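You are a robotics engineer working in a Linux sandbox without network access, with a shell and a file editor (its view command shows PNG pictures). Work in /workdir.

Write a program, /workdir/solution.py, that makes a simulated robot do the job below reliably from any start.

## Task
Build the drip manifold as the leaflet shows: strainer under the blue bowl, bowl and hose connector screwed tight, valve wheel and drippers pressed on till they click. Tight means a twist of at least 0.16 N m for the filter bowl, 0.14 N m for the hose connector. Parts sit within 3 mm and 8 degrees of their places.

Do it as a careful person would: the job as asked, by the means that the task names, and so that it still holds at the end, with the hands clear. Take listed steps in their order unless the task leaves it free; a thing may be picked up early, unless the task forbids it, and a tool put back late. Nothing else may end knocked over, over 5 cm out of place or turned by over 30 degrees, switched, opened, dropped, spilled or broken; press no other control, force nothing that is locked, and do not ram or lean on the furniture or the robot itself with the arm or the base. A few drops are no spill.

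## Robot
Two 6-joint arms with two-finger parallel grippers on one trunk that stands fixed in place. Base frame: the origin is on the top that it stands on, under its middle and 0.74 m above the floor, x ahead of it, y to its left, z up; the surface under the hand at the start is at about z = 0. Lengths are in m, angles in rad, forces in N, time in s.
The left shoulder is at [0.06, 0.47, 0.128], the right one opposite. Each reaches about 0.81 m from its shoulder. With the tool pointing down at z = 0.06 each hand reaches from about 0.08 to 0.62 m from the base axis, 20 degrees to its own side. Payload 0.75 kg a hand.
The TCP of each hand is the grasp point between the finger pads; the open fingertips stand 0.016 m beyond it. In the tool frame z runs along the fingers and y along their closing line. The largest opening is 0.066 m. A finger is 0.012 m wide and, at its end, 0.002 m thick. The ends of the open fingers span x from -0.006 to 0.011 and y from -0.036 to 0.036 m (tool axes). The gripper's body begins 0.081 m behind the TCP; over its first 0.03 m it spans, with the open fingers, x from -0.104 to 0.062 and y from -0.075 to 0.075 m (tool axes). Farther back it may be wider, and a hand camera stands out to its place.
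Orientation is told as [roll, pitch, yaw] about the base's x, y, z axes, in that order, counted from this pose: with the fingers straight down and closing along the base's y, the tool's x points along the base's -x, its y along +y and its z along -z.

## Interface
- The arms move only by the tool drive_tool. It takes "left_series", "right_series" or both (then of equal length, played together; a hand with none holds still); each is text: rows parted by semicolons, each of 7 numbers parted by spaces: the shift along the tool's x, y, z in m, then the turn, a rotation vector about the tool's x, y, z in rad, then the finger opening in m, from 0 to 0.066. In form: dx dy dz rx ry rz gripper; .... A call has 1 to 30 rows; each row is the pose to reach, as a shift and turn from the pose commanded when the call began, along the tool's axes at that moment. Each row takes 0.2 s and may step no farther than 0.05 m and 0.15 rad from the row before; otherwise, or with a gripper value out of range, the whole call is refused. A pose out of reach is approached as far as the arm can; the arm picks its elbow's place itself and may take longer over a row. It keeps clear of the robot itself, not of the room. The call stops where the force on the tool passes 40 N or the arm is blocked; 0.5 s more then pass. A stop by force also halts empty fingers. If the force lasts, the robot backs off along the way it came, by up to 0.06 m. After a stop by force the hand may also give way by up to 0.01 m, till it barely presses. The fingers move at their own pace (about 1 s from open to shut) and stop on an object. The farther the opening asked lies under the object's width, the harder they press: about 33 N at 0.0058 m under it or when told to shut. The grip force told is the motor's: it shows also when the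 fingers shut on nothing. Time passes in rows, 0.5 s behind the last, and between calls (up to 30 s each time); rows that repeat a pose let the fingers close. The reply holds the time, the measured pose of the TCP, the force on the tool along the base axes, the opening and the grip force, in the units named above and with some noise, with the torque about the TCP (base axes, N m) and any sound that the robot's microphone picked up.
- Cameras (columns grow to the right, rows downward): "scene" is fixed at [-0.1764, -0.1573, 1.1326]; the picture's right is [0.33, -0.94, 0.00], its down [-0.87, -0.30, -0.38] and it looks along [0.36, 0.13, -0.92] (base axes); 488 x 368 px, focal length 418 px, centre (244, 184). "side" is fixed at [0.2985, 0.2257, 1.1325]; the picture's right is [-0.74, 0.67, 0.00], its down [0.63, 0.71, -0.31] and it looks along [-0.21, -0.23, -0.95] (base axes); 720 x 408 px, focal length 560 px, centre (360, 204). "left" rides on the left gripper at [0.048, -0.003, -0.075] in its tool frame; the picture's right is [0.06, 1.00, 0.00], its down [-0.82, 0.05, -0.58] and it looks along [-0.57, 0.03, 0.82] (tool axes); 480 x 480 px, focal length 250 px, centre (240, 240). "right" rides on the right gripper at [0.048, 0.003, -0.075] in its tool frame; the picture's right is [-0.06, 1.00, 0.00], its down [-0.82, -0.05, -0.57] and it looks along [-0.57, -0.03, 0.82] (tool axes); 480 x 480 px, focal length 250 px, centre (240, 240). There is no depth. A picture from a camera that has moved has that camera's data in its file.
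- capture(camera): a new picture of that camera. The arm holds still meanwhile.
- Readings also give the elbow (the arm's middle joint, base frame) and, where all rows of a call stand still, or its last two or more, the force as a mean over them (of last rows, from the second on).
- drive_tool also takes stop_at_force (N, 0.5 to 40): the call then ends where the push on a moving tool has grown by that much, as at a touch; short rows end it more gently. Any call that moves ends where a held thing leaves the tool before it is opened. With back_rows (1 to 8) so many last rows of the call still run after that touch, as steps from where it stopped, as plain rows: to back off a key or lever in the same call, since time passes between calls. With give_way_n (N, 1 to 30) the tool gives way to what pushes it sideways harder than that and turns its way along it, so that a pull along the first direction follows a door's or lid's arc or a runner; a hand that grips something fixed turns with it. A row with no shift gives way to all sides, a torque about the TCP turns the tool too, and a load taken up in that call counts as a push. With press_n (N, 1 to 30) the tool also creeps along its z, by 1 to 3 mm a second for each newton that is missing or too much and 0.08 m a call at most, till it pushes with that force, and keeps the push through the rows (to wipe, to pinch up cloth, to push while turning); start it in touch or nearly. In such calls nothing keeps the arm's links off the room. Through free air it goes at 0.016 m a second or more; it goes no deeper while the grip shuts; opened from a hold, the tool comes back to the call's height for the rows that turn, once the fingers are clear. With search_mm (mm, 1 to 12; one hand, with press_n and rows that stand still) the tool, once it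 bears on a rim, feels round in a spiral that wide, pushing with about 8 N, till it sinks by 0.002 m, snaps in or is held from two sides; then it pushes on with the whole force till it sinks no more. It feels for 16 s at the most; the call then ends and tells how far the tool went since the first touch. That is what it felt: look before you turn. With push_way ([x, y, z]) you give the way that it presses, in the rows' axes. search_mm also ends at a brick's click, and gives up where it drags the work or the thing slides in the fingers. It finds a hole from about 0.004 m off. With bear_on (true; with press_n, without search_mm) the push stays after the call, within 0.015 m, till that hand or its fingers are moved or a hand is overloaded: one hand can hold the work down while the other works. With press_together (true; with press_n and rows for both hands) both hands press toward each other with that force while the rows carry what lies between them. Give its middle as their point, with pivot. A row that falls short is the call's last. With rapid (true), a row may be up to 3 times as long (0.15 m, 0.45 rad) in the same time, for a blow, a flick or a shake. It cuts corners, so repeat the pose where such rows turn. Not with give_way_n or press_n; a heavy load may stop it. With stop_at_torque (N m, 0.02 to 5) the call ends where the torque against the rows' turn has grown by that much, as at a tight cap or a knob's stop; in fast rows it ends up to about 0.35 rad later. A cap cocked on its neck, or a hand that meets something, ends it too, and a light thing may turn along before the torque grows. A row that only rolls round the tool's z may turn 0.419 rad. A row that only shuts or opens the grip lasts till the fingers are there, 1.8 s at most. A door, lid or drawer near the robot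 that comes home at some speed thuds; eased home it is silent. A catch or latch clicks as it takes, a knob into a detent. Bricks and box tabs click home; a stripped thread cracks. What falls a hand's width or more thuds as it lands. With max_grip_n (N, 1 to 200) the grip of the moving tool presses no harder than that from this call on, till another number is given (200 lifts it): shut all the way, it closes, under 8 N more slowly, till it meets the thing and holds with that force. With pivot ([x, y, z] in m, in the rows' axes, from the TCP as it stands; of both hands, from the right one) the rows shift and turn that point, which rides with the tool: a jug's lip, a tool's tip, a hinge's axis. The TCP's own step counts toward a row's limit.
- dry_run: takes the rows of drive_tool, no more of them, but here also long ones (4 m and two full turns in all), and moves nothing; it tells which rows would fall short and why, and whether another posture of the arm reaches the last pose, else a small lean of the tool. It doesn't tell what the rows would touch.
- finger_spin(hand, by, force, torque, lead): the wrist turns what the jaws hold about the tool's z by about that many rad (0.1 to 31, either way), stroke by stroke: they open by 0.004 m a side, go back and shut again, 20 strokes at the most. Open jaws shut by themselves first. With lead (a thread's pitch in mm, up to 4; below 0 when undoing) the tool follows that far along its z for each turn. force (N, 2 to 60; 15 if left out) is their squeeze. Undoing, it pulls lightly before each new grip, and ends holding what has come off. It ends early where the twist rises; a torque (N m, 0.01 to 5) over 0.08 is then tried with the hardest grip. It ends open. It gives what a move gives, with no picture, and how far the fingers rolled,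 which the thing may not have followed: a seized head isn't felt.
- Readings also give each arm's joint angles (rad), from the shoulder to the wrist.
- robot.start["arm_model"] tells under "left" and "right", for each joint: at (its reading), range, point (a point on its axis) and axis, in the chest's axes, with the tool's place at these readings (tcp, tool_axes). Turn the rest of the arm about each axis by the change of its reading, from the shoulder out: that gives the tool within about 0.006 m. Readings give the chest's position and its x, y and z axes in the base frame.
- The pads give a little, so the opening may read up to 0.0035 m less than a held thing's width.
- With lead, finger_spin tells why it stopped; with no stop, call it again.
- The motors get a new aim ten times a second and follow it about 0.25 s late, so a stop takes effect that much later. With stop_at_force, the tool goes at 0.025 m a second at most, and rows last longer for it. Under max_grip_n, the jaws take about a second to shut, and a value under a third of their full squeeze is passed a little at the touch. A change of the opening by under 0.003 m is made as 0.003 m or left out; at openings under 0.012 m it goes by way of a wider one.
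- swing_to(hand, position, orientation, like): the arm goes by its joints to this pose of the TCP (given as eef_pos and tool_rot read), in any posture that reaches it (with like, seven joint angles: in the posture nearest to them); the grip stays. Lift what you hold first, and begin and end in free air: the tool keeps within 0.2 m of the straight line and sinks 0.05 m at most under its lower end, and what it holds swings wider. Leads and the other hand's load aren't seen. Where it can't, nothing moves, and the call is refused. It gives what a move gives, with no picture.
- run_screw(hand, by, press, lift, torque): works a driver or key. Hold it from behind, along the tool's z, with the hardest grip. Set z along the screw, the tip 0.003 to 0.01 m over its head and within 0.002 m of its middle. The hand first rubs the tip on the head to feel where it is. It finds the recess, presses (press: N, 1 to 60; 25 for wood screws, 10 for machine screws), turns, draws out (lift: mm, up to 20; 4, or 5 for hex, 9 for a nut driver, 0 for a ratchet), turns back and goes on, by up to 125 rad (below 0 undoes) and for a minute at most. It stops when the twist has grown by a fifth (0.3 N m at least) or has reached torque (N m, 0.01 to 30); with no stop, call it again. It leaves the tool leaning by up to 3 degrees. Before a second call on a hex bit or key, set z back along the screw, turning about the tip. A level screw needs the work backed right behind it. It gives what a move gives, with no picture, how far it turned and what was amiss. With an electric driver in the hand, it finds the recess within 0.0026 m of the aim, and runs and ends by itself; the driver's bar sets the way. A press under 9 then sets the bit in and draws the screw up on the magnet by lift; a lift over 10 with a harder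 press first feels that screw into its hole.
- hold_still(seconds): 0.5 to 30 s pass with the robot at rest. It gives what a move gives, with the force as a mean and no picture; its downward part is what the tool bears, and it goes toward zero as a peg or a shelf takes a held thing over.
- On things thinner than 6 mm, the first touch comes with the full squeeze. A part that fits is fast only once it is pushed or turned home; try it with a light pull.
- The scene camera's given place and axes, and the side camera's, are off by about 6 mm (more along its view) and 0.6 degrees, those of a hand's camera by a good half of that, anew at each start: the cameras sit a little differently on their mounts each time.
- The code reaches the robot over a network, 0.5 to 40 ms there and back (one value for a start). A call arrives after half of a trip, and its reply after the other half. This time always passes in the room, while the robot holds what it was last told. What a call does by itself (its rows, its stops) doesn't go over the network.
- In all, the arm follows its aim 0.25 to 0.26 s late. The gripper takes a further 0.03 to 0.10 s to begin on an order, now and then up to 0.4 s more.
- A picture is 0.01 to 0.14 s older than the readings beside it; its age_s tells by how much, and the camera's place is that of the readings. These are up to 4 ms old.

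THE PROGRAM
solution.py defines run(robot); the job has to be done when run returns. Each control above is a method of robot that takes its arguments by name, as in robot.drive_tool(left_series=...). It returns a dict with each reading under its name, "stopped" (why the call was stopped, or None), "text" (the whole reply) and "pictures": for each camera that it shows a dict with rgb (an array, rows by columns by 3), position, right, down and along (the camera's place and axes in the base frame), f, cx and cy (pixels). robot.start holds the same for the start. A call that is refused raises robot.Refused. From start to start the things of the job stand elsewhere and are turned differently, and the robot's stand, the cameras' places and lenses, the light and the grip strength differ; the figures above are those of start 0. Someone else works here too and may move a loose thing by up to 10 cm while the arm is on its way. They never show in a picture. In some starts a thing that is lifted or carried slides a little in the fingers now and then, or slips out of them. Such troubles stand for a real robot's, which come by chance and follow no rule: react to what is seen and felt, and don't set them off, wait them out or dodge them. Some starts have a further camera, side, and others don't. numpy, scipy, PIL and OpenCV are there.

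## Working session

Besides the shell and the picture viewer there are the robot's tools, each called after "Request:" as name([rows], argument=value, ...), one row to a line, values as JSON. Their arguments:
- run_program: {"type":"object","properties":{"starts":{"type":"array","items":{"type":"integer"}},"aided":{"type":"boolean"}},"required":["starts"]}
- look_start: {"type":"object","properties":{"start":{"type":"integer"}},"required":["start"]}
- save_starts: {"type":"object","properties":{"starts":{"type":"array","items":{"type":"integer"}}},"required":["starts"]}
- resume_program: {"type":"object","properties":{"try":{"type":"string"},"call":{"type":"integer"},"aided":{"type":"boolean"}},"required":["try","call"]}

Start 0 reads:
clock: 0.0
left_eef_pos: [0.3094, 0.4465, 0.3424]
left_tool_rot: [0.004, 0.01, -0.001]
left_wrist_force: [0.1, 0.2, 0.6]
left_moment: [-0.05, -0.02, 0.01]
left_width: 0.066
left_gripper_force: 0.1
left_joint angles: [0.096, -0.283, 0.0, 1.482, -0.002, 1.955, 0.094]
left_elbow: [0.0329, 0.4729, 0.4328]
right_eef_pos: [0.3954, -0.4701, 0.2035]
right_tool_rot: [-0.002, 0.011, 0.002]
right_wrist_force: [-0.4, -0.6, 1.0]
right_moment: [-0.01, 0.02, 0.05]
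right_width: 0.066
right_gripper_force: 0.1
right_joint angles: [0.002, -0.068, 0.0, 1.733, -0.002, 1.489, -0.002]
right_elbow: [0.099, -0.4699, 0.4311]
chest position: [-0.0, -0.0001, 0.128]
chest axes: [[1.0, 0.0, 0.0], [0.0, 1.0, 0.0], [0.0, 0.0, 1.0]]
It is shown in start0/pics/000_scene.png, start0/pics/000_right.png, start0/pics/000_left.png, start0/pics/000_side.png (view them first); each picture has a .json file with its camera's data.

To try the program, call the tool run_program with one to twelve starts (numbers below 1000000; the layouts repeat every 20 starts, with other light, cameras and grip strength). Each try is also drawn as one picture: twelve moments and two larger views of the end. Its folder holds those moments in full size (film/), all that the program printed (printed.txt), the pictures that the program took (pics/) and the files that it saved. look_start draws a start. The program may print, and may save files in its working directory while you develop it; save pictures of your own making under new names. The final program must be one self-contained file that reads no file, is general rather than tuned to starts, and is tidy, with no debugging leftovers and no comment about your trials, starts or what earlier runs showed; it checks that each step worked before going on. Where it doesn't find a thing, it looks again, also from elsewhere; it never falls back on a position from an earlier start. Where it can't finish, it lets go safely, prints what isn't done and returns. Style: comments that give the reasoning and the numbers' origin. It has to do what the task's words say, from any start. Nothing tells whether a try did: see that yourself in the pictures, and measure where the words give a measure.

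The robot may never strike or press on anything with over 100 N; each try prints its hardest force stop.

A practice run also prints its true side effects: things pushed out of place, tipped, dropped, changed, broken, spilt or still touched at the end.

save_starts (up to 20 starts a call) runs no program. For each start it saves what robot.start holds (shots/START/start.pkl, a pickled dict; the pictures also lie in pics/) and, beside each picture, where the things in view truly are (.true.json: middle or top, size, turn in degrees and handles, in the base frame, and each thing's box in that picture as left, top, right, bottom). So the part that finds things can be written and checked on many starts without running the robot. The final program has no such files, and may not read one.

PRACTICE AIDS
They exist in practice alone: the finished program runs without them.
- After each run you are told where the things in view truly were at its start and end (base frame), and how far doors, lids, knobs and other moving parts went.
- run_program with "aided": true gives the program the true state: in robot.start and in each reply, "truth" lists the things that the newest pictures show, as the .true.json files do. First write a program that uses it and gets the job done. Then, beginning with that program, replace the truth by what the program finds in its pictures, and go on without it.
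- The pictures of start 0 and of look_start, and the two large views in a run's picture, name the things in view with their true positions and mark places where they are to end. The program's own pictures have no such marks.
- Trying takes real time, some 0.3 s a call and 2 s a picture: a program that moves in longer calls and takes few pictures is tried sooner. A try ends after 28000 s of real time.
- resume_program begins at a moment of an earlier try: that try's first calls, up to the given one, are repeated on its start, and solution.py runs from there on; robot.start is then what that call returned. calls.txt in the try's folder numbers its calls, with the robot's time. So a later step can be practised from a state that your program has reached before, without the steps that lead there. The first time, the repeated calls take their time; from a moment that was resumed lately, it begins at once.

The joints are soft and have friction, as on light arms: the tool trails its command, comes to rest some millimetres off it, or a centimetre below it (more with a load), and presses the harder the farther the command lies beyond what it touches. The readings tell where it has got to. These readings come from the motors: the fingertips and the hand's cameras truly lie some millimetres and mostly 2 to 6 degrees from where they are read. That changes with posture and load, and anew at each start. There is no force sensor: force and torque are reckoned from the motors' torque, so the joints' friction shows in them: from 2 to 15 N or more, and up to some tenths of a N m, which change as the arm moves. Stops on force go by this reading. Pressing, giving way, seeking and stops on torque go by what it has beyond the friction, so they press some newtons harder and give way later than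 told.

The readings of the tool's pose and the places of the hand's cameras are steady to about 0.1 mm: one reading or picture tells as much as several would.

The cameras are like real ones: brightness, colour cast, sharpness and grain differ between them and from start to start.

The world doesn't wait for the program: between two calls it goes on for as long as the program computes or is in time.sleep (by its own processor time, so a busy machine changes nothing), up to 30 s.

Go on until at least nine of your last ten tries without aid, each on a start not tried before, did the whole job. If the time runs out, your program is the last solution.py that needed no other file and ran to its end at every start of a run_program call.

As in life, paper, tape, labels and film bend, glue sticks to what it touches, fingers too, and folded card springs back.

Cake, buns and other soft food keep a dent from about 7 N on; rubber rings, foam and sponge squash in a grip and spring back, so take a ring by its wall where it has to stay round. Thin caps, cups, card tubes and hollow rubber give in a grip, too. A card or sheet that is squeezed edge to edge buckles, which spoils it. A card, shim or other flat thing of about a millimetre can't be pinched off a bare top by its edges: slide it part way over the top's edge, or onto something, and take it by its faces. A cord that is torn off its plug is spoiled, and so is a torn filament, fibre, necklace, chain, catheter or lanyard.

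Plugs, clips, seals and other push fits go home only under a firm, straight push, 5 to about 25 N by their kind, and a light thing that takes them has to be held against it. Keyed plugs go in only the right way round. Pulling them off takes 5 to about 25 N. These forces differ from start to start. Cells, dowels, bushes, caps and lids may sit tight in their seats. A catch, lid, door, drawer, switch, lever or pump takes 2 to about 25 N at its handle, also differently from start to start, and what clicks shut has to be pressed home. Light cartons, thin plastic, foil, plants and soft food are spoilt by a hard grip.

```bash
cd /workdir; ls -laR . | head -100; nproc; free -g; python3 -c "import numpy, scipy, cv2, PIL; print(numpy.__version__, scipy.__version__, cv2.__version__, PIL.__version__)"; for f in start0/pics/*.json; do echo $f; cat $f; echo; done
```

```text
.:
total 16
drwxr-xr-x  4 agent agent 4096 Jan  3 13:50 .
drwxr-xr-x 22 root  root  4096 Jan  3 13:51 ..
drwxr-xr-x  2 agent agent 4096 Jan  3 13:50 pics
drwxr-xr-x  3 agent agent 4096 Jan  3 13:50 start0

./pics:
total 8
drwxr-xr-x 2 agent agent 4096 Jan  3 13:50 .
drwxr-xr-x 4 agent agent 4096 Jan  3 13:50 ..

./start0:
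total 12
drwxr-xr-x 3 agent agent 4096 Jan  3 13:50 .
drwxr-xr-x 4 agent agent 4096 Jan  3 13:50 ..
drwxr-xr-x 2 agent agent 4096 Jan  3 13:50 pics

./start0/pics:
total 1392
drwxr-xr-x 2 agent agent   4096 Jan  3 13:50 .
drwxr-xr-x 3 agent agent   4096 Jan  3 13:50 ..
-rw-r--r-- 1 agent agent    196 Jan  1  1970 000_left.json
-rw-r--r-- 1 agent agent 331440 Jan  1  1970 000_left.png
-rw-r--r-- 1 agent agent    200 Jan  1  1970 000_right.json
-rw-r--r-- 1 agent agent 284654 Jan  1  1970 000_right.png
-rw-r--r-- 1 agent agent    200 Jan  1  1970 000_scene.json
-rw-r--r-- 1 agent agent 284432 Jan  1  1970 000_scene.png
-rw-r--r-- 1 agent agent    197 Jan  1  1970 000_side.json
-rw-r--r-- 1 agent agent 493555 Jan  1  1970 000_side.png
2
               total        used        free      shared  buff/cache   available
Mem:               3           0           3           0           0           3
Swap:              0           0           0
2.3.5 1.16.1 4.12.0 12.3.0
start0/pics/000_left.json
{"position": [0.2622, 0.4432, 0.4169], "right": [-0.06, 0.9982, 0.0034], "down": [0.8225, 0.0475, 0.5669], "along": [0.5657, 0.0369, -0.8238], "f": 249.6, "cx": 240.0, "cy": 240.0, "age_s": 0.046}
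start0/pics/000_right.json
{"position": [0.3487, -0.466, 0.2796], "right": [0.0569, 0.9984, -0.0032], "down": [0.8235, -0.0451, 0.5655], "along": [0.5644, -0.0348, -0.8248], "f": 249.6, "cx": 240.0, "cy": 240.0, "age_s": 0.033}
start0/pics/000_scene.json
{"position": [-0.1764, -0.1573, 1.1326], "right": [0.3275, -0.9449, 0.0], "down": [-0.8729, -0.3026, -0.3827], "along": [0.3616, 0.1253, -0.9239], "f": 418.0, "cx": 244.0, "cy": 184.0, "age_s": 0.022}
start0/pics/000_side.json
{"position": [0.2985, 0.2257, 1.1325], "right": [-0.7449, 0.6671, 0.0], "down": [0.6342, 0.7082, -0.3103], "along": [-0.207, -0.2312, -0.9506], "f": 560.5, "cx": 360.0, "cy": 204.0, "age_s": 0.018}
```

View /workdir/start0/pics/000_scene.png

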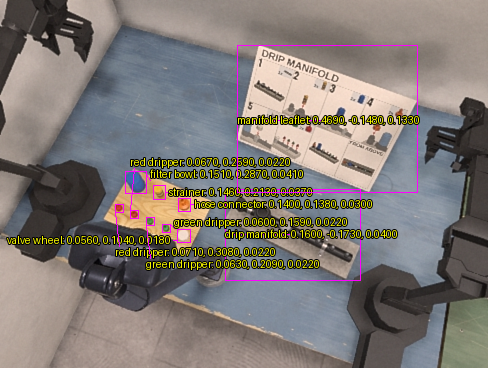

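View /workdir/start0/pics/000_side.png

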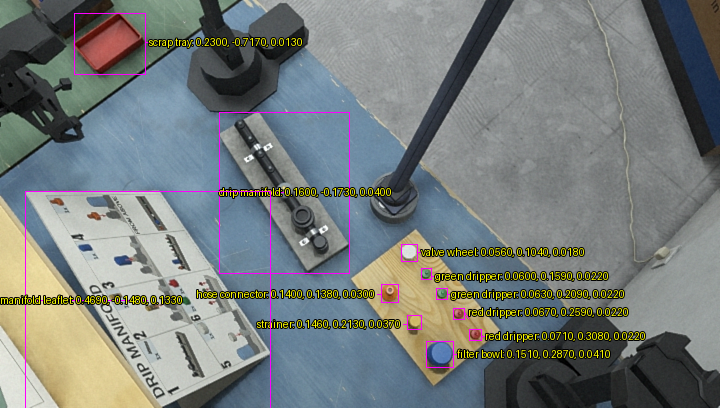

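View /workdir/start0/pics/000_left.png

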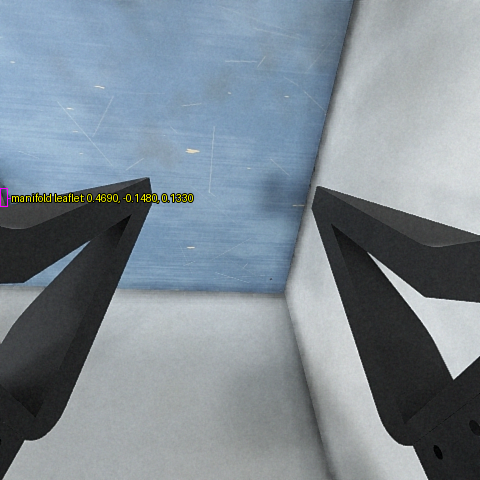

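View /workdir/start0/pics/000_right.png

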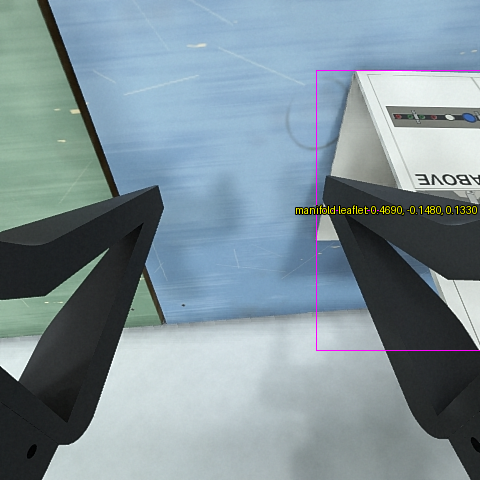

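Request:
save_starts(starts=[0,1,2,3,4,5,6,7,8,9,10,11,12,13,14,15,16,17,18,19])

```text
shots/0: start.pkl, pics/000_scene.true.json, pics/000_right.true.json, pics/000_left.true.json, pics/000_side.true.json
shots/1: start.pkl, pics/000_scene.true.json, pics/000_right.true.json, pics/000_left.true.json, pics/000_side.true.json
shots/2: start.pkl, pics/000_scene.true.json, pics/000_right.true.json, pics/000_left.true.json, pics/000_side.true.json
shots/3: start.pkl, pics/000_scene.true.json, pics/000_right.true.json, pics/000_left.true.json, pics/000_side.true.json
shots/4: start.pkl, pics/000_scene.true.json, pics/000_right.true.json, pics/000_left.true.json, pics/000_side.true.json
shots/5: start.pkl, pics/000_scene.true.json, pics/000_right.true.json, pics/000_left.true.json, pics/000_side.true.json
shots/6: start.pkl, pics/000_scene.true.json, pics/000_right.true.json, pics/000_left.true.json, pics/000_side.true.json
shots/7: start.pkl, pics/000_scene.true.json, pics/000_right.true.json, pics/000_left.true.json, pics/000_side.true.json
shots/8: start.pkl, pics/000_scene.true.json, pics/000_right.true.json, pics/000_left.true.json, pics/000_side.true.json
shots/9: start.pkl, pics/000_scene.true.json, pics/000_right.true.json, pics/000_left.true.json, pics/000_side.true.json
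shots/10: start.pkl, pics/000_scene.true.json, pics/000_right.true.json, pics/000_left.true.json, pics/000_side.true.json
shots/11: start.pkl, pics/000_scene.true.json, pics/000_right.true.json, pics/000_left.true.json, pics/000_side.true.json
shots/12: start.pkl, pics/000_scene.true.json, pics/000_right.true.json, pics/000_left.true.json, pics/000_side.true.json
shots/13: start.pkl, pics/000_scene.true.json, pics/000_right.true.json, pics/000_left.true.json, pics/000_side.true.json
shots/14: start.pkl, pics/000_scene.true.json, pics/000_right.true.json, pics/000_left.true.json, pics/000_side.true.json
shots/15: start.pkl, pics/000_scene.true.json, pics/000_right.true.json, pics/000_left.true.json, pics/000_side.true.json
shots/16: start.pkl, pics/000_scene.true.json, pics/000_right.true.json, pics/000_left.true.json, pics/000_side.true.json
shots/17: start.pkl, pics/000_scene.true.json, pics/000_right.true.json, pics/000_left.true.json, pics/000_side.true.json
shots/18: start.pkl, pics/000_scene.true.json, pics/000_right.true.json, pics/000_left.true.json, pics/000_side.true.json
shots/19: start.pkl, pics/000_scene.true.json, pics/000_right.true.json, pics/000_left.true.json, pics/000_side.true.json
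```

```bash
cd /workdir; ls -R shots | head -40; ls pics | head
```

```text
shots:
0
1
10
11
12
13
14
15
16
17
18
19
2
3
4
5
6
7
8
9

shots/0:
pics
start.pkl

shots/0/pics:
000_left.json
000_left.png
000_left.true.json
000_right.json
000_right.png
000_right.true.json
000_scene.json
000_scene.png
000_scene.true.json
000_side.json
000_side.png
000_side.true.json
```

```bash
cd /workdir; cat shots/0/pics/000_scene.true.json; echo; cat shots/0/pics/000_side.true.json | head -50; python3 -c "
import pickle
d=pickle.load(open('shots/0/start.pkl','rb'))
for k,v in d.items():
    if k=='pictures':
        for c,p in v.items(): print(c,{a:(b.shape if hasattr(b,'shape') else b) for a,b in p.items()})
    else: print(k,repr(v))
"
```

```text
{"time_s": 0.0, "things": [{"name": "drip manifold", "centre": [0.16, -0.173, 0.04], "size": [0.36, 0.1, 0.08], "yaw": -98.0, "tilt": 0, "foot_top_z": [0.0, 0.08], "box": [225, 189, 360, 280]}, {"name": "strainer", "centre": [0.146, 0.213, 0.037], "size": [0.022, 0.022, 0.056], "yaw": 86.0, "tilt": 0, "foot_top_z": [0.009, 0.065], "box": [153, 185, 165, 199]}, {"name": "filter bowl", "centre": [0.151, 0.287, 0.041], "size": [0.046, 0.046, 0.064], "yaw": 86.0, "tilt": 0, "foot_top_z": [0.009, 0.073], "box": [125, 171, 146, 193]}, {"name": "hose connector", "centre": [0.14, 0.138, 0.03], "size": [0.034, 0.034, 0.042], "yaw": 86.0, "tilt": 0, "foot_top_z": [0.009, 0.051], "box": [178, 198, 190, 211]}, {"name": "valve wheel", "centre": [0.056, 0.104, 0.018], "size": [0.032, 0.032, 0.018], "yaw": 86.0, "tilt": 0, "foot_top_z": [0.009, 0.027], "box": [177, 229, 190, 242]}, {"name": "red dripper", "centre": [0.071, 0.308, 0.022], "size": [0.02, 0.02, 0.025], "yaw": 86.0, "tilt": 0, "foot_top_z": [0.009, 0.034], "box": [115, 204, 123, 212]}, {"name":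 "green dripper", "centre": [0.063, 0.209, 0.022], "size": [0.02, 0.02, 0.025], "yaw": 86.0, "tilt": 0, "foot_top_z": [0.009, 0.034], "box": [146, 217, 154, 225]}, {"name": "green dripper", "centre": [0.06, 0.159, 0.022], "size": [0.02, 0.02, 0.025], "yaw": 86.0, "tilt": 0, "foot_top_z": [0.009, 0.034], "box": [162, 224, 170, 232]}, {"name": "red dripper", "centre": [0.067, 0.259, 0.022], "size": [0.02, 0.02, 0.025], "yaw": 86.0, "tilt": 0, "foot_top_z": [0.009, 0.034], "box": [130, 210, 138, 218]}, {"name": "manifold leaflet", "centre": [0.469, -0.148, 0.133], "size": [0.42, 0.193, 0.265], "yaw": -95.0, "tilt": 0, "foot_top_z": [0.0, 0.265], "box": [237, 45, 417, 192]}, {"name": "scrap tray", "centre": [0.23, -0.717, 0.013], "size": [0.095, 0.13, 0.025], "yaw": -89.0, "tilt": 0, "foot_top_z": [0.0, 0.025]}]}
{"time_s": 0.0, "things": [{"name": "drip manifold", "centre": [0.16, -0.173, 0.04], "size": [0.36, 0.1, 0.08], "yaw": -98.0, "tilt": 0, "foot_top_z": [0.0, 0.08], "box": [219, 112, 349, 273]}, {"name": "strainer", "centre": [0.146, 0.213, 0.037], "size": [0.022, 0.022, 0.056], "yaw": 86.0, "tilt": 0, "foot_top_z": [0.009, 0.065], "box": [407, 315, 421, 329]}, {"name": "filter bowl", "centre": [0.151, 0.287, 0.041], "size": [0.046, 0.046, 0.064], "yaw": 86.0, "tilt": 0, "foot_top_z": [0.009, 0.073], "box": [426, 341, 453, 367]}, {"name": "hose connector", "centre": [0.14, 0.138, 0.03], "size": [0.034, 0.034, 0.042], "yaw": 86.0, "tilt": 0, "foot_top_z": [0.009, 0.051], "box": [381, 284, 398, 302]}, {"name": "valve wheel", "centre": [0.056, 0.104, 0.018], "size": [0.032, 0.032, 0.018], "yaw": 86.0, "tilt": 0, "foot_top_z": [0.009, 0.027], "box": [401, 244, 417, 261]}, {"name": "red dripper", "centre": [0.071, 0.308, 0.022], "size": [0.02, 0.02, 0.025], "yaw": 86.0, "tilt":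 0, "foot_top_z": [0.009, 0.034], "box": [469, 329, 481, 340]}, {"name": "green dripper", "centre": [0.063, 0.209, 0.022], "size": [0.02, 0.02, 0.025], "yaw": 86.0, "tilt": 0, "foot_top_z": [0.009, 0.034], "box": [436, 288, 447, 299]}, {"name": "green dripper", "centre": [0.06, 0.159, 0.022], "size": [0.02, 0.02, 0.025], "yaw": 86.0, "tilt": 0, "foot_top_z": [0.009, 0.034], "box": [421, 268, 431, 279]}, {"name": "red dripper", "centre": [0.067, 0.259, 0.022], "size": [0.02, 0.02, 0.025], "yaw": 86.0, "tilt": 0, "foot_top_z": [0.009, 0.034], "box": [453, 308, 464, 319]}, {"name": "manifold leaflet", "centre": [0.469, -0.148, 0.133], "size": [0.42, 0.193, 0.265], "yaw": -95.0, "tilt": 0, "foot_top_z": [0.0, 0.265], "box": [25, 191, 270, 408]}, {"name": "scrap tray", "centre": [0.23, -0.717, 0.013], "size": [0.095, 0.13, 0.025], "yaw": -89.0, "tilt": 0, "foot_top_z": [0.0, 0.025], "box": [74, 13, 145, 74]}]}stopped None
text 'clock: 0.0\nleft_eef_pos: [0.3094, 0.4465, 0.3424]\nleft_tool_rot: [0.004, 0.01, -0.001]\nleft_wrist_force: [0.1, 0.2, 0.6]\nleft_moment: [-0.05, -0.02, 0.01]\nleft_width: 0.066\nleft_gripper_force: 0.1\nleft_joint angles: [0.096, -0.283, 0.0, 1.482, -0.002, 1.955, 0.094]\nleft_elbow: [0.0329, 0.4729, 0.4328]\nright_eef_pos: [0.3954, -0.4701, 0.2035]\nright_tool_rot: [-0.002, 0.011, 0.002]\nright_wrist_force: [-0.4, -0.6, 1.0]\nright_moment: [-0.01, 0.02, 0.05]\nright_width: 0.066\nright_gripper_force: 0.1\nright_joint angles: [0.002, -0.068, 0.0, 1.733, -0.002, 1.489, -0.002]\nright_elbow: [0.099, -0.4699, 0.4311]\nchest position: [-0.0, -0.0001, 0.128]\nchest axes: [[1.0, 0.0, 0.0], [0.0, 1.0, 0.0], [0.0, 0.0, 1.0]]'
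clock 0.0
left_eef_pos [0.3094, 0.4465, 0.3424]
left_tool_rot [0.004, 0.01, -0.001]
left_wrist_force [0.1, 0.2, 0.6]
left_moment [-0.05, -0.02, 0.01]
left_width 0.066
left_gripper_force 0.1
left_joint angles [0.096, -0.283, 0.0, 1.482, -0.002, 1.955, 0.094]
left_elbow [0.0329, 0.4729, 0.4328]
right_eef_pos [0.3954, -0.4701, 0.2035]
right_tool_rot [-0.002, 0.011, 0.002]
right_wrist_force [-0.4, -0.6, 1.0]
right_moment [-0.01, 0.02, 0.05]
right_width 0.066
right_gripper_force 0.1
right_joint angles [0.002, -0.068, 0.0, 1.733, -0.002, 1.489, -0.002]
right_elbow [0.099, -0.4699, 0.4311]
chest position [-0.0, -0.0001, 0.128]
chest axes [[1.0, 0.0, 0.0], [0.0, 1.0, 0.0], [0.0, 0.0, 1.0]]
scene {'position': (3,), 'right': (3,), 'down': (3,), 'along': (3,), 'f': 418.0, 'cx': 244.0, 'cy': 184.0, 'age_s': 0.022, 'rgb': (368, 488, 3)}
right {'position': (3,), 'right': (3,), 'down': (3,), 'along': (3,), 'f': 249.6, 'cx': 240.0, 'cy': 240.0, 'age_s': 0.033, 'rgb': (480, 480, 3)}
left {'position': (3,), 'right': (3,), 'down': (3,), 'along': (3,), 'f': 249.6, 'cx': 240.0, 'cy': 240.0, 'age_s': 0.046, 'rgb': (480, 480, 3)}
side {'position': (3,), 'right': (3,), 'down': (3,), 'along': (3,), 'f': 560.5, 'cx': 360.0, 'cy': 204.0, 'age_s': 0.018, 'rgb': (408, 720, 3)}
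arm_model {'left': {'at': [0.09599, -0.28327, 0.0, 1.48109, -0.00244, 1.95477, 0.0946], 'range': [[-3.05433, 3.05433], [-1.81514, 1.22173], [0.0, 0.0], [0.03491, 3.10669], [-3.05433, 3.05433], [-1.8326, 2.19911], [-3.05433, 3.05433]], 'point': [[0.06, 0.47, -0.048], [0.06, 0.47, 0.0], [0.06, 0.47, 0.0], [0.0334, 0.4726, 0.3047], [0.2188, 0.4547, 0.3776], [0.3115, 0.4458, 0.414], [0.3104, 0.4461, 0.3093]], 'axis': [[0.0, 0.0, -1.0], [0.0959, 0.9954, 0.0], [0.0, 0.0, 0.0], [0.0959, 0.9954, 0.0], [-0.9269, 0.0893, -0.3644], [0.095, 0.9955, 0.0023], [0.0106, -0.0033, 0.9999]], 'slides': [False, False, False, False, False, False, False], 'tcp': [0.3095, 0.4464, 0.2143], 'tool_axes': [[-1.0, -0.0004, 0.0098], [-0.0003, 1.0, 0.0033], [-0.0098, 0.0033, -0.9999]]}, 'right': {'at': [0.00122, -0.06789, 0.0, 1.73276, -0.00227, 1.48877, -0.00192], 'range': [[-3.05433, 3.05433], [-1.81514, 1.22173], [0.0, 0.0], [0.03491, 3.10669], [-3.05433, 3.05433], [-1.8326, 2.19911], [-3.05433, 3.05433]], 'point': [[0.06, -0.47, -0.048], [0.06, -0.47, 0.0], [0.06, -0.47, 0.0], [0.0991, -0.47, 0.3034], [0.2982, -0.4697, 0.2846], [0.3977, -0.4696, 0.2752], [0.3965, -0.4698, 0.1705]], 'axis': [[0.0, 0.0, 1.0], [-0.0012, 1.0, 0.0], [0.0, 0.0, 0.0], [-0.0012, 1.0, 0.0], [0.9956, 0.0012, -0.094], [-0.0014, 1.0, -0.0023], [-0.012, -0.0023, -0.9999]], 'slides': [False, False, False, False, False, False, False], 'tcp': [0.3954, -0.4701, 0.0755], 'tool_axes': [[-0.9999, -0.0026, 0.0112], [-0.0026, 1.0, -0.0023], [-0.0112, -0.0023, -0.9999]]}}
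```

```bash
cd /workdir; mkdir -p view; python3 -c "
import pickle,numpy as np,cv2
ims=[]
for s in range(20):
    d=pickle.load(open(f'shots/{s}/start.pkl','rb'))
    p=d['pictures']['scene']
    print(s,list(d['pictures']),p['rgb'].shape,p['position'],p['along'],p['f'],d['left_eef_pos'],d['right_eef_pos'])
    im=cv2.resize(p['rgb'],(488,368)).copy()
    cv2.putText(im,str(s),(5,20),0,0.7,(255,255,0),2)
    ims.append(im)
for k in range(2):
    g=np.vstack([np.hstack(ims[k*12+i*4:k*12+i*4+4]) for i in range(3 if k==0 else 2)])
    cv2.imwrite(f'view/scenes{k}.png',g[...,::-1])
"
```

```text
0 ['scene', 'right', 'left', 'side'] (368, 488, 3) [-0.1764 -0.1573  1.1326] [ 0.3616  0.1253 -0.9239] 418.0 [0.3094, 0.4465, 0.3424] [0.3954, -0.4701, 0.2035]
1 ['scene', 'right', 'left', 'side'] (368, 488, 3) [-0.1744 -0.2806  1.0182] [ 0.2508  0.4435 -0.8605] 433.8 [0.2892, 0.3435, 0.3565] [0.2904, 0.0004, 0.2266]
2 ['scene', 'right', 'left', 'side'] (368, 488, 3) [-0.3528 -0.033   1.4623] [ 0.3189  0.0175 -0.9476] 505.5 [0.3259, 0.4499, 0.2795] [0.3951, -0.4694, 0.2042]
3 ['scene', 'right', 'left', 'side'] (368, 488, 3) [0.1986 0.0847 1.0871] [-0.1189 -0.1209 -0.9855] 438.2 [0.3159, 0.3308, 0.2824] [0.3956, -0.47, 0.2048]
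4 ['scene', 'right', 'left', 'side'] (368, 488, 3) [-0.0873 -0.0522  1.1368] [ 0.2424  0.0174 -0.97  ] 424.2 [0.3621, 0.4165, 0.2873] [0.395, -0.47, 0.2039]
5 ['scene', 'right', 'left', 'side'] (368, 488, 3) [-0.148  -0.2282  1.098 ] [ 0.3294  0.1444 -0.9331] 436.9 [0.2719, 0.3186, 0.3313] [0.3955, -0.4696, 0.2037]
6 ['scene', 'right', 'left', 'side'] (368, 488, 3) [-0.4026 -0.0538  1.419 ] [ 0.366   0.0187 -0.9304] 505.5 [0.3628, 0.3954, 0.2766] [0.3955, -0.47, 0.2037]
7 ['scene', 'right', 'left', 'side'] (368, 488, 3) [-0.4004  0.0133  1.4371] [ 0.376  -0.0026 -0.9266] 505.5 [0.3997, 0.4435, 0.284] [0.3958, -0.4704, 0.2042]
8 ['scene', 'right', 'left', 'side'] (368, 488, 3) [-0.1288 -0.2539  1.0956] [ 0.322   0.1939 -0.9267] 412.2 [0.289, 0.3415, 0.3] [0.3955, -0.4702, 0.2042]
9 ['scene', 'right', 'left', 'side'] (368, 488, 3) [-0.1281 -0.3326  1.0869] [ 0.2539  0.3678 -0.8946] 416.1 [0.3159, 0.3743, 0.2879] [0.396, -0.4698, 0.2042]
10 ['scene', 'right', 'left', 'side'] (368, 488, 3) [ 0.406  -0.1152  1.0901] [-0.2496  0.0553 -0.9668] 431.6 [0.3955, 0.4705, 0.2037] [0.2855, -0.4075, 0.347]
11 ['scene', 'right', 'left', 'side'] (368, 488, 3) [-0.0377 -0.1062  1.1392] [ 0.2334  0.0588 -0.9706] 409.6 [0.2714, 0.4097, 0.3335] [0.3953, -0.4704, 0.2044]
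12 ['scene', 'right', 'left', 'side'] (368, 488, 3) [ 0.3248 -0.0231  1.141 ] [-0.2078 -0.0507 -0.9769] 468.1 [0.3948, 0.4705, 0.2034] [0.2846, -0.3964, 0.3515]
13 ['scene', 'right', 'left', 'side'] (368, 488, 3) [0.1199 0.1287 1.1485] [-0.0172 -0.1156 -0.9931] 420.1 [0.2655, 0.4033, 0.2884] [0.3955, -0.4693, 0.2038]
14 ['scene', 'right', 'left', 'side'] (368, 488, 3) [-0.1249  0.2433  1.071 ] [ 0.344  -0.1332 -0.9295] 371.8 [0.3331, 0.3869, 0.3001] [0.3953, -0.4697, 0.2046]
15 ['scene', 'right', 'left', 'side'] (368, 488, 3) [ 0.0417 -0.1819  1.1667] [ 0.1521  0.1558 -0.976 ] 410.7 [0.3083, 0.4681, 0.346] [0.395, -0.4704, 0.2038]
16 ['scene', 'right', 'left', 'side'] (368, 488, 3) [0.3172 0.2686 1.0788] [-0.2236 -0.2212 -0.9493] 431.3 [0.3953, 0.4692, 0.2041] [0.272, -0.3182, 0.3214]
17 ['scene', 'right', 'left', 'side'] (368, 488, 3) [-0.172  -0.0738  1.0868] [ 0.2997  0.0339 -0.9534] 429.7 [0.2817, 0.3106, 0.3322] [0.3955, -0.4704, 0.205]
18 ['scene', 'right', 'left', 'side'] (368, 488, 3) [-0.2035  0.2298  1.0902] [ 0.3518 -0.1152 -0.929 ] 366.9 [0.3336, 0.3934, 0.3169] [0.396, -0.4703, 0.2045]
19 ['scene', 'right', 'left', 'side'] (368, 488, 3) [-0.2891  0.041   1.4321] [ 0.3012 -0.019  -0.9534] 505.5 [0.2947, 0.3596, 0.2876] [0.3959, -0.4706, 0.204]
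```

View /workdir/view/scenes0.png

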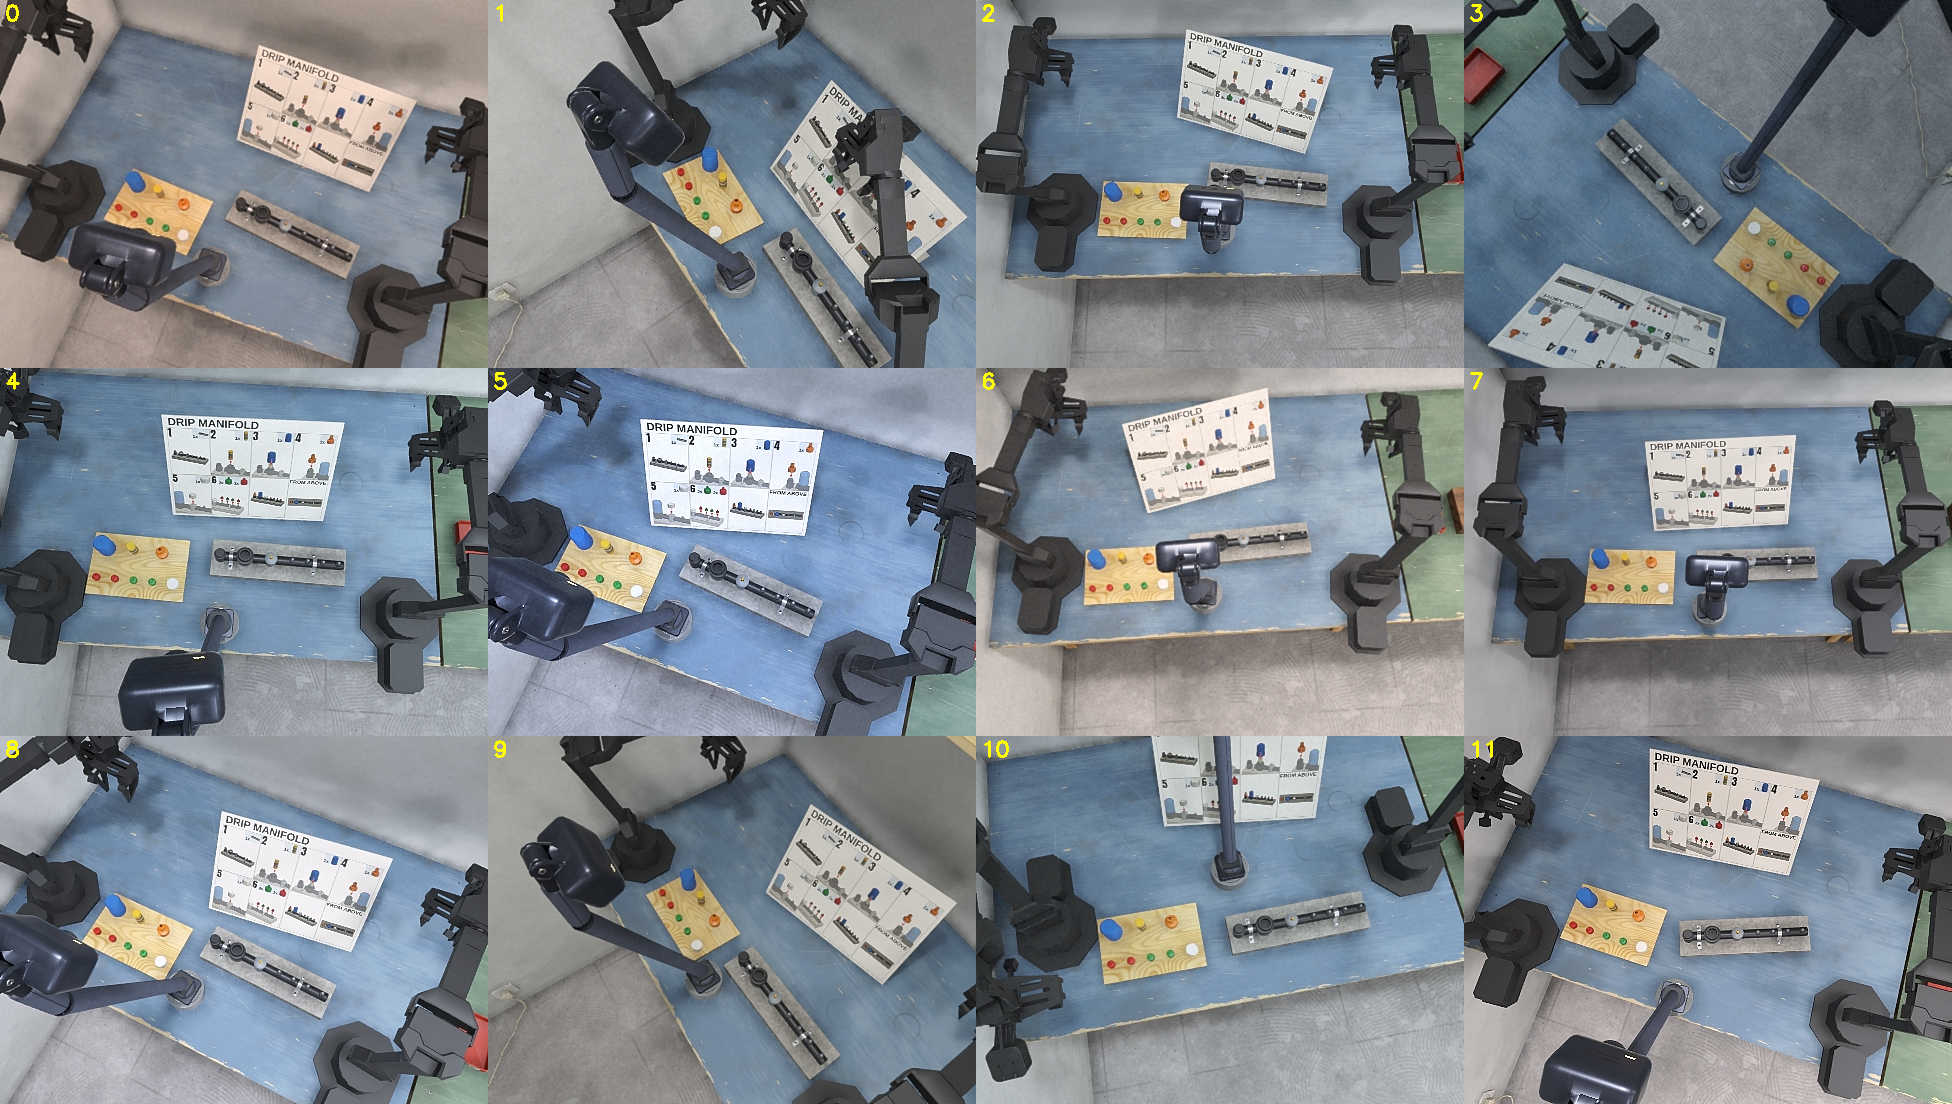

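View /workdir/view/scenes1.png

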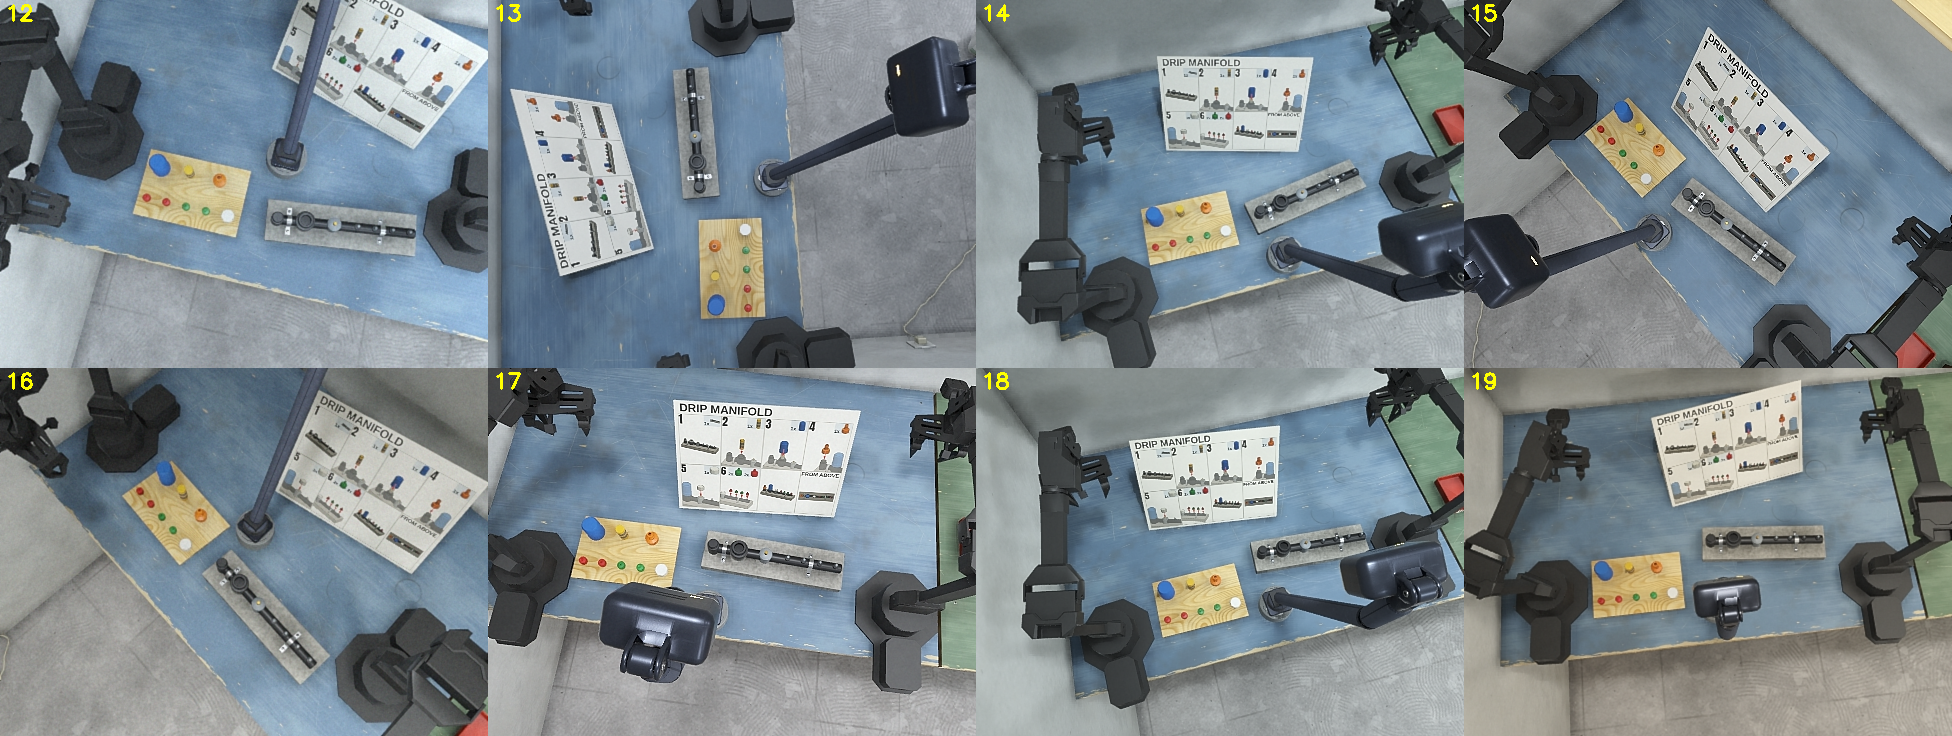

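```bash
cd /workdir; python3 -c "
import json
for s in range(20):
    th={}
    L=[]
    for c in ['scene','side']:
        for t in json.load(open(f'shots/{s}/pics/000_{c}.true.json'))['things']:
            k=(t['name'],tuple(t['centre']))
            if k not in th: th[k]=t
    print('---',s)
    print('; '.join(f\"{t['name']} {t['centre']} y{t['yaw']:.0f} \"+(str(t['size']) if s<2 or t['name'] in ('drip manifold',) else '') for t in th.values()))
"
```

```text
--- 0
drip manifold [0.16, -0.173, 0.04] y-98 [0.36, 0.1, 0.08]; strainer [0.146, 0.213, 0.037] y86 [0.022, 0.022, 0.056]; filter bowl [0.151, 0.287, 0.041] y86 [0.046, 0.046, 0.064]; hose connector [0.14, 0.138, 0.03] y86 [0.034, 0.034, 0.042]; valve wheel [0.056, 0.104, 0.018] y86 [0.032, 0.032, 0.018]; red dripper [0.071, 0.308, 0.022] y86 [0.02, 0.02, 0.025]; green dripper [0.063, 0.209, 0.022] y86 [0.02, 0.02, 0.025]; green dripper [0.06, 0.159, 0.022] y86 [0.02, 0.02, 0.025]; red dripper [0.067, 0.259, 0.022] y86 [0.02, 0.02, 0.025]; manifold leaflet [0.469, -0.148, 0.133] y-95 [0.42, 0.193, 0.265]; scrap tray [0.23, -0.717, 0.013] y-89 [0.095, 0.13, 0.025]
--- 1
drip manifold [0.146, -0.149, 0.04] y-89 [0.36, 0.1, 0.08]; strainer [0.095, 0.235, 0.037] y89 [0.022, 0.022, 0.056]; filter bowl [0.097, 0.31, 0.041] y89 [0.046, 0.046, 0.064]; hose connector [0.094, 0.16, 0.03] y89 [0.034, 0.034, 0.042]; valve wheel [0.011, 0.121, 0.018] y89 [0.032, 0.032, 0.018]; red dripper [0.015, 0.326, 0.022] y89 [0.02, 0.02, 0.025]; green dripper [0.013, 0.226, 0.022] y89 [0.02, 0.02, 0.025]; green dripper [0.012, 0.176, 0.022] y89 [0.02, 0.02, 0.025]; red dripper [0.014, 0.276, 0.022] y89 [0.02, 0.02, 0.025]; manifold leaflet [0.342, 0.018, 0.133] y-88 [0.42, 0.193, 0.265]; fittings board [0.053, 0.221, 0.005] y-91 [0.26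, 0.17, 0.009]
--- 2
drip manifold [0.149, -0.141, 0.04] y-94 [0.36, 0.1, 0.08]; strainer [0.1, 0.241, 0.037] y91 ; filter bowl [0.099, 0.316, 0.041] y91 ; hose connector [0.101, 0.166, 0.03] y91 ; valve wheel [0.019, 0.125, 0.018] y91 ; red dripper [0.017, 0.33, 0.022] y91 ; green dripper [0.018, 0.23, 0.022] y91 ; green dripper [0.019, 0.18, 0.022] y91 ; red dripper [0.018, 0.28, 0.022] y91 ; scrap tray [0.241, -0.685, 0.013] y-87 ; manifold leaflet [0.406, -0.08, 0.133] y-105 ; fittings board [0.058, 0.225, 0.005] y-89 
--- 3
drip manifold [0.159, -0.134, 0.04] y-90 [0.36, 0.1, 0.08]; strainer [0.142, 0.243, 0.037] y97 ; filter bowl [0.133, 0.317, 0.041] y97 ; hose connector [0.151, 0.168, 0.03] y97 ; valve wheel [0.074, 0.119, 0.018] y97 ; red dripper [0.05, 0.323, 0.022] y97 ; green dripper [0.062, 0.224, 0.022] y97 ; green dripper [0.067, 0.174, 0.022] y97 ; red dripper [0.056, 0.273, 0.022] y97 ; scrap tray [0.305, -0.678, 0.013] y-84 ; manifold leaflet [0.457, 0.078, 0.133] y-63 ; fittings board [0.102, 0.223, 0.005] y-83 
--- 4
drip manifold [0.174, -0.141, 0.04] y-90 [0.36, 0.1, 0.08]; strainer [0.178, 0.248, 0.037] y89 ; filter bowl [0.179, 0.323, 0.041] y89 ; hose connector [0.177, 0.173, 0.03] y89 ; valve wheel [0.094, 0.134, 0.018] y89 ; red dripper [0.097, 0.339, 0.022] y89 ; green dripper [0.096, 0.239, 0.022] y89 ; green dripper [0.095, 0.189, 0.022] y89 ; red dripper [0.097, 0.289, 0.022] y89 ; scrap tray [0.27, -0.679, 0.013] y-89 ; fittings board [0.136, 0.234, 0.005] y-91 ; manifold leaflet [0.395, -0.047, 0.133] y-88 
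--- 5
drip manifold [0.152, -0.145, 0.04] y-92 [0.36, 0.1, 0.08]; strainer [0.106, 0.239, 0.037] y94 ; filter bowl [0.101, 0.313, 0.041] y94 ; hose connector [0.112, 0.164, 0.03] y94 ; valve wheel [0.033, 0.118, 0.018] y94 ; red dripper [0.018, 0.323, 0.022] y94 ; green dripper [0.025, 0.223, 0.022] y94 ; green dripper [0.029, 0.173, 0.022] y94 ; red dripper [0.022, 0.273, 0.022] y94 ; scrap tray [0.27, -0.684, 0.013] y-86 ; fittings board [0.066, 0.221, 0.005] y-86 ; manifold leaflet [0.376, 0.006, 0.133] y-71 
--- 6
drip manifold [0.169, -0.125, 0.04] y-80 [0.36, 0.1, 0.08]; strainer [0.095, 0.248, 0.037] y97 ; filter bowl [0.086, 0.322, 0.041] y97 ; hose connector [0.104, 0.174, 0.03] y97 ; valve wheel [0.028, 0.124, 0.018] y97 ; red dripper [0.003, 0.327, 0.022] y97 ; green dripper [0.015, 0.228, 0.022] y97 ; green dripper [0.021, 0.178, 0.022] y97 ; red dripper [0.009, 0.278, 0.022] y97 ; scrap tray [0.306, -0.665, 0.013] y-83 ; manifold leaflet [0.423, 0.033, 0.133] y-69 ; fittings board [0.055, 0.228, 0.005] y-83 
--- 7
drip manifold [0.139, -0.142, 0.04] y-88 [0.36, 0.1, 0.08]; strainer [0.148, 0.25, 0.037] y89 ; filter bowl [0.149, 0.325, 0.041] y89 ; hose connector [0.147, 0.175, 0.03] y89 ; valve wheel [0.064, 0.137, 0.018] y89 ; red dripper [0.068, 0.342, 0.022] y89 ; green dripper [0.066, 0.242, 0.022] y89 ; green dripper [0.065, 0.192, 0.022] y89 ; red dripper [0.067, 0.292, 0.022] y89 ; scrap tray [0.272, -0.677, 0.013] y-88 
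--- 8
drip manifold [0.154, -0.159, 0.04] y-87 [0.36, 0.1, 0.08]; strainer [0.104, 0.222, 0.037] y95 ; filter bowl [0.098, 0.297, 0.041] y95 ; hose connector [0.11, 0.148, 0.03] y95 ; valve wheel [0.032, 0.101, 0.018] y95 ; red dripper [0.015, 0.306, 0.022] y95 ; green dripper [0.023, 0.206, 0.022] y95 ; green dripper [0.027, 0.156, 0.022] y95 ; red dripper [0.019, 0.256, 0.022] y95 ; scrap tray [0.265, -0.699, 0.013] y-85 ; manifold leaflet [0.374, -0.107, 0.133] y-78 ; fittings board [0.063, 0.204, 0.005] y-85 
--- 9
drip manifold [0.12, -0.174, 0.04] y-88 [0.36, 0.1, 0.08]; strainer [0.123, 0.209, 0.037] y88 ; filter bowl [0.125, 0.284, 0.041] y88 ; hose connector [0.121, 0.134, 0.03] y88 ; valve wheel [0.038, 0.097, 0.018] y88 ; red dripper [0.044, 0.302, 0.022] y88 ; green dripper [0.041, 0.202, 0.022] y88 ; green dripper [0.039, 0.152, 0.022] y88 ; red dripper [0.042, 0.252, 0.022] y88 ; fittings board [0.081, 0.196, 0.005] y-92 ; manifold leaflet [0.442, -0.05, 0.133] y-78 
--- 10
drip manifold [0.175, 0.139, 0.04] y89 [0.36, 0.1, 0.08]; strainer [0.101, -0.251, 0.037] y-92 ; filter bowl [0.099, -0.326, 0.041] y-92 ; hose connector [0.104, -0.176, 0.03] y-92 ; valve wheel [0.187, -0.139, 0.018] y-92 ; red dripper [0.18, -0.344, 0.022] y-92 ; green dripper [0.183, -0.244, 0.022] y-92 ; green dripper [0.185, -0.194, 0.022] y-92 ; red dripper [0.182, -0.294, 0.022] y-92 ; fittings board [0.144, -0.237, 0.005] y88 
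--- 11
drip manifold [0.211, -0.143, 0.04] y-73 [0.36, 0.1, 0.08]; strainer [0.2, 0.235, 0.037] y86 ; filter bowl [0.205, 0.309, 0.041] y86 ; hose connector [0.195, 0.16, 0.03] y86 ; valve wheel [0.111, 0.125, 0.018] y86 ; red dripper [0.125, 0.33, 0.022] y86 ; green dripper [0.118, 0.23, 0.022] y86 ; green dripper [0.114, 0.18, 0.022] y86 ; red dripper [0.121, 0.28, 0.022] y86 ; scrap tray [0.235, -0.702, 0.013] y-94 ; fittings board [0.157, 0.222, 0.005] y-94 
--- 12
drip manifold [0.137, 0.165, 0.04] y98 [0.36, 0.1, 0.08]; strainer [0.096, -0.222, 0.037] y-89 ; filter bowl [0.098, -0.297, 0.041] y-89 ; hose connector [0.095, -0.147, 0.03] y-89 ; valve wheel [0.176, -0.105, 0.018] y-89 ; red dripper [0.18, -0.31, 0.022] y-89 ; green dripper [0.178, -0.21, 0.022] y-89 ; green dripper [0.177, -0.16, 0.022] y-89 ; red dripper [0.179, -0.26, 0.022] y-89 ; fittings board [0.138, -0.206, 0.005] y91 
--- 13
drip manifold [0.187, -0.156, 0.04] y-93 [0.36, 0.1, 0.08]; strainer [0.187, 0.231, 0.037] y84 ; filter bowl [0.196, 0.306, 0.041] y84 ; hose connector [0.179, 0.157, 0.03] y84 ; valve wheel [0.093, 0.126, 0.018] y84 ; red dripper [0.116, 0.33, 0.022] y84 ; green dripper [0.105, 0.231, 0.022] y84 ; green dripper [0.099, 0.181, 0.022] y84 ; red dripper [0.11, 0.28, 0.022] y84 ; fittings board [0.144, 0.221, 0.005] y-96 ; manifold leaflet [0.472, -0.052, 0.133] y-81 
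--- 14
drip manifold [0.141, -0.132, 0.04] y-87 [0.36, 0.1, 0.08]; strainer [0.221, 0.233, 0.037] y82 ; filter bowl [0.231, 0.307, 0.041] y82 ; hose connector [0.211, 0.159, 0.03] y82 ; valve wheel [0.124, 0.13, 0.018] y82 ; red dripper [0.151, 0.333, 0.022] y82 ; green dripper [0.138, 0.234, 0.022] y82 ; green dripper [0.131, 0.185, 0.022] y82 ; red dripper [0.145, 0.284, 0.022] y82 ; scrap tray [0.19, -0.698, 0.013] y-96 ; fittings board [0.177, 0.224, 0.005] y-98 
--- 15
drip manifold [0.16, -0.146, 0.04] y-82 [0.36, 0.1, 0.08]; strainer [0.174, 0.24, 0.037] y88 ; filter bowl [0.176, 0.315, 0.041] y88 ; hose connector [0.172, 0.165, 0.03] y88 ; valve wheel [0.089, 0.128, 0.018] y88 ; red dripper [0.094, 0.333, 0.022] y88 ; green dripper [0.092, 0.233, 0.022] y88 ; green dripper [0.09, 0.183, 0.022] y88 ; red dripper [0.093, 0.283, 0.022] y88 ; scrap tray [0.246, -0.694, 0.013] y-92 
--- 16
drip manifold [0.145, 0.169, 0.04] y86 [0.36, 0.1, 0.08]; strainer [0.062, -0.209, 0.037] y-96 ; filter bowl [0.054, -0.283, 0.041] y-96 ; hose connector [0.069, -0.134, 0.03] y-96 ; valve wheel [0.155, -0.102, 0.018] y-96 ; red dripper [0.135, -0.306, 0.022] y-96 ; green dripper [0.144, -0.207, 0.022] y-96 ; green dripper [0.149, -0.157, 0.022] y-96 ; red dripper [0.14, -0.257, 0.022] y-96 ; fittings board [0.105, -0.198, 0.005] y84 
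--- 17
drip manifold [0.152, -0.148, 0.04] y-93 [0.36, 0.1, 0.08]; strainer [0.175, 0.248, 0.037] y90 ; filter bowl [0.175, 0.323, 0.041] y90 ; hose connector [0.174, 0.173, 0.03] y90 ; valve wheel [0.092, 0.133, 0.018] y90 ; red dripper [0.094, 0.338, 0.022] y90 ; green dripper [0.093, 0.238, 0.022] y90 ; green dripper [0.092, 0.188, 0.022] y90 ; red dripper [0.093, 0.288, 0.022] y90 ; scrap tray [0.266, -0.685, 0.013] y-90 ; fittings board [0.133, 0.233, 0.005] y-90 ; manifold leaflet [0.382, -0.088, 0.133] y-87 
--- 18
drip manifold [0.135, -0.166, 0.04] y-98 [0.36, 0.1, 0.08]; strainer [0.132, 0.221, 0.037] y86 ; filter bowl [0.137, 0.296, 0.041] y86 ; hose connector [0.126, 0.146, 0.03] y86 ; valve wheel [0.042, 0.112, 0.018] y86 ; red dripper [0.056, 0.316, 0.022] y86 ; green dripper [0.049, 0.217, 0.022] y86 ; green dripper [0.046, 0.167, 0.022] y86 ; red dripper [0.052, 0.267, 0.022] y86 ; scrap tray [0.166, -0.715, 0.013] y-94 ; manifold leaflet [0.413, 0.073, 0.133] y-101 ; fittings board [0.089, 0.209, 0.005] y-94 
--- 19
drip manifold [0.175, -0.15, 0.04] y-92 [0.36, 0.1, 0.08]; strainer [0.116, 0.241, 0.037] y93 ; filter bowl [0.113, 0.316, 0.041] y93 ; hose connector [0.12, 0.166, 0.03] y93 ; valve wheel [0.041, 0.122, 0.018] y93 ; red dripper [0.03, 0.327, 0.022] y93 ; green dripper [0.035, 0.227, 0.022] y93 ; green dripper [0.038, 0.177, 0.022] y93 ; red dripper [0.033, 0.277, 0.022] y93 ; scrap tray [0.263, -0.685, 0.013] y-87 ; fittings board [0.075, 0.224, 0.005] y-87 ; manifold leaflet [0.454, -0.071, 0.133] y-77 
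```

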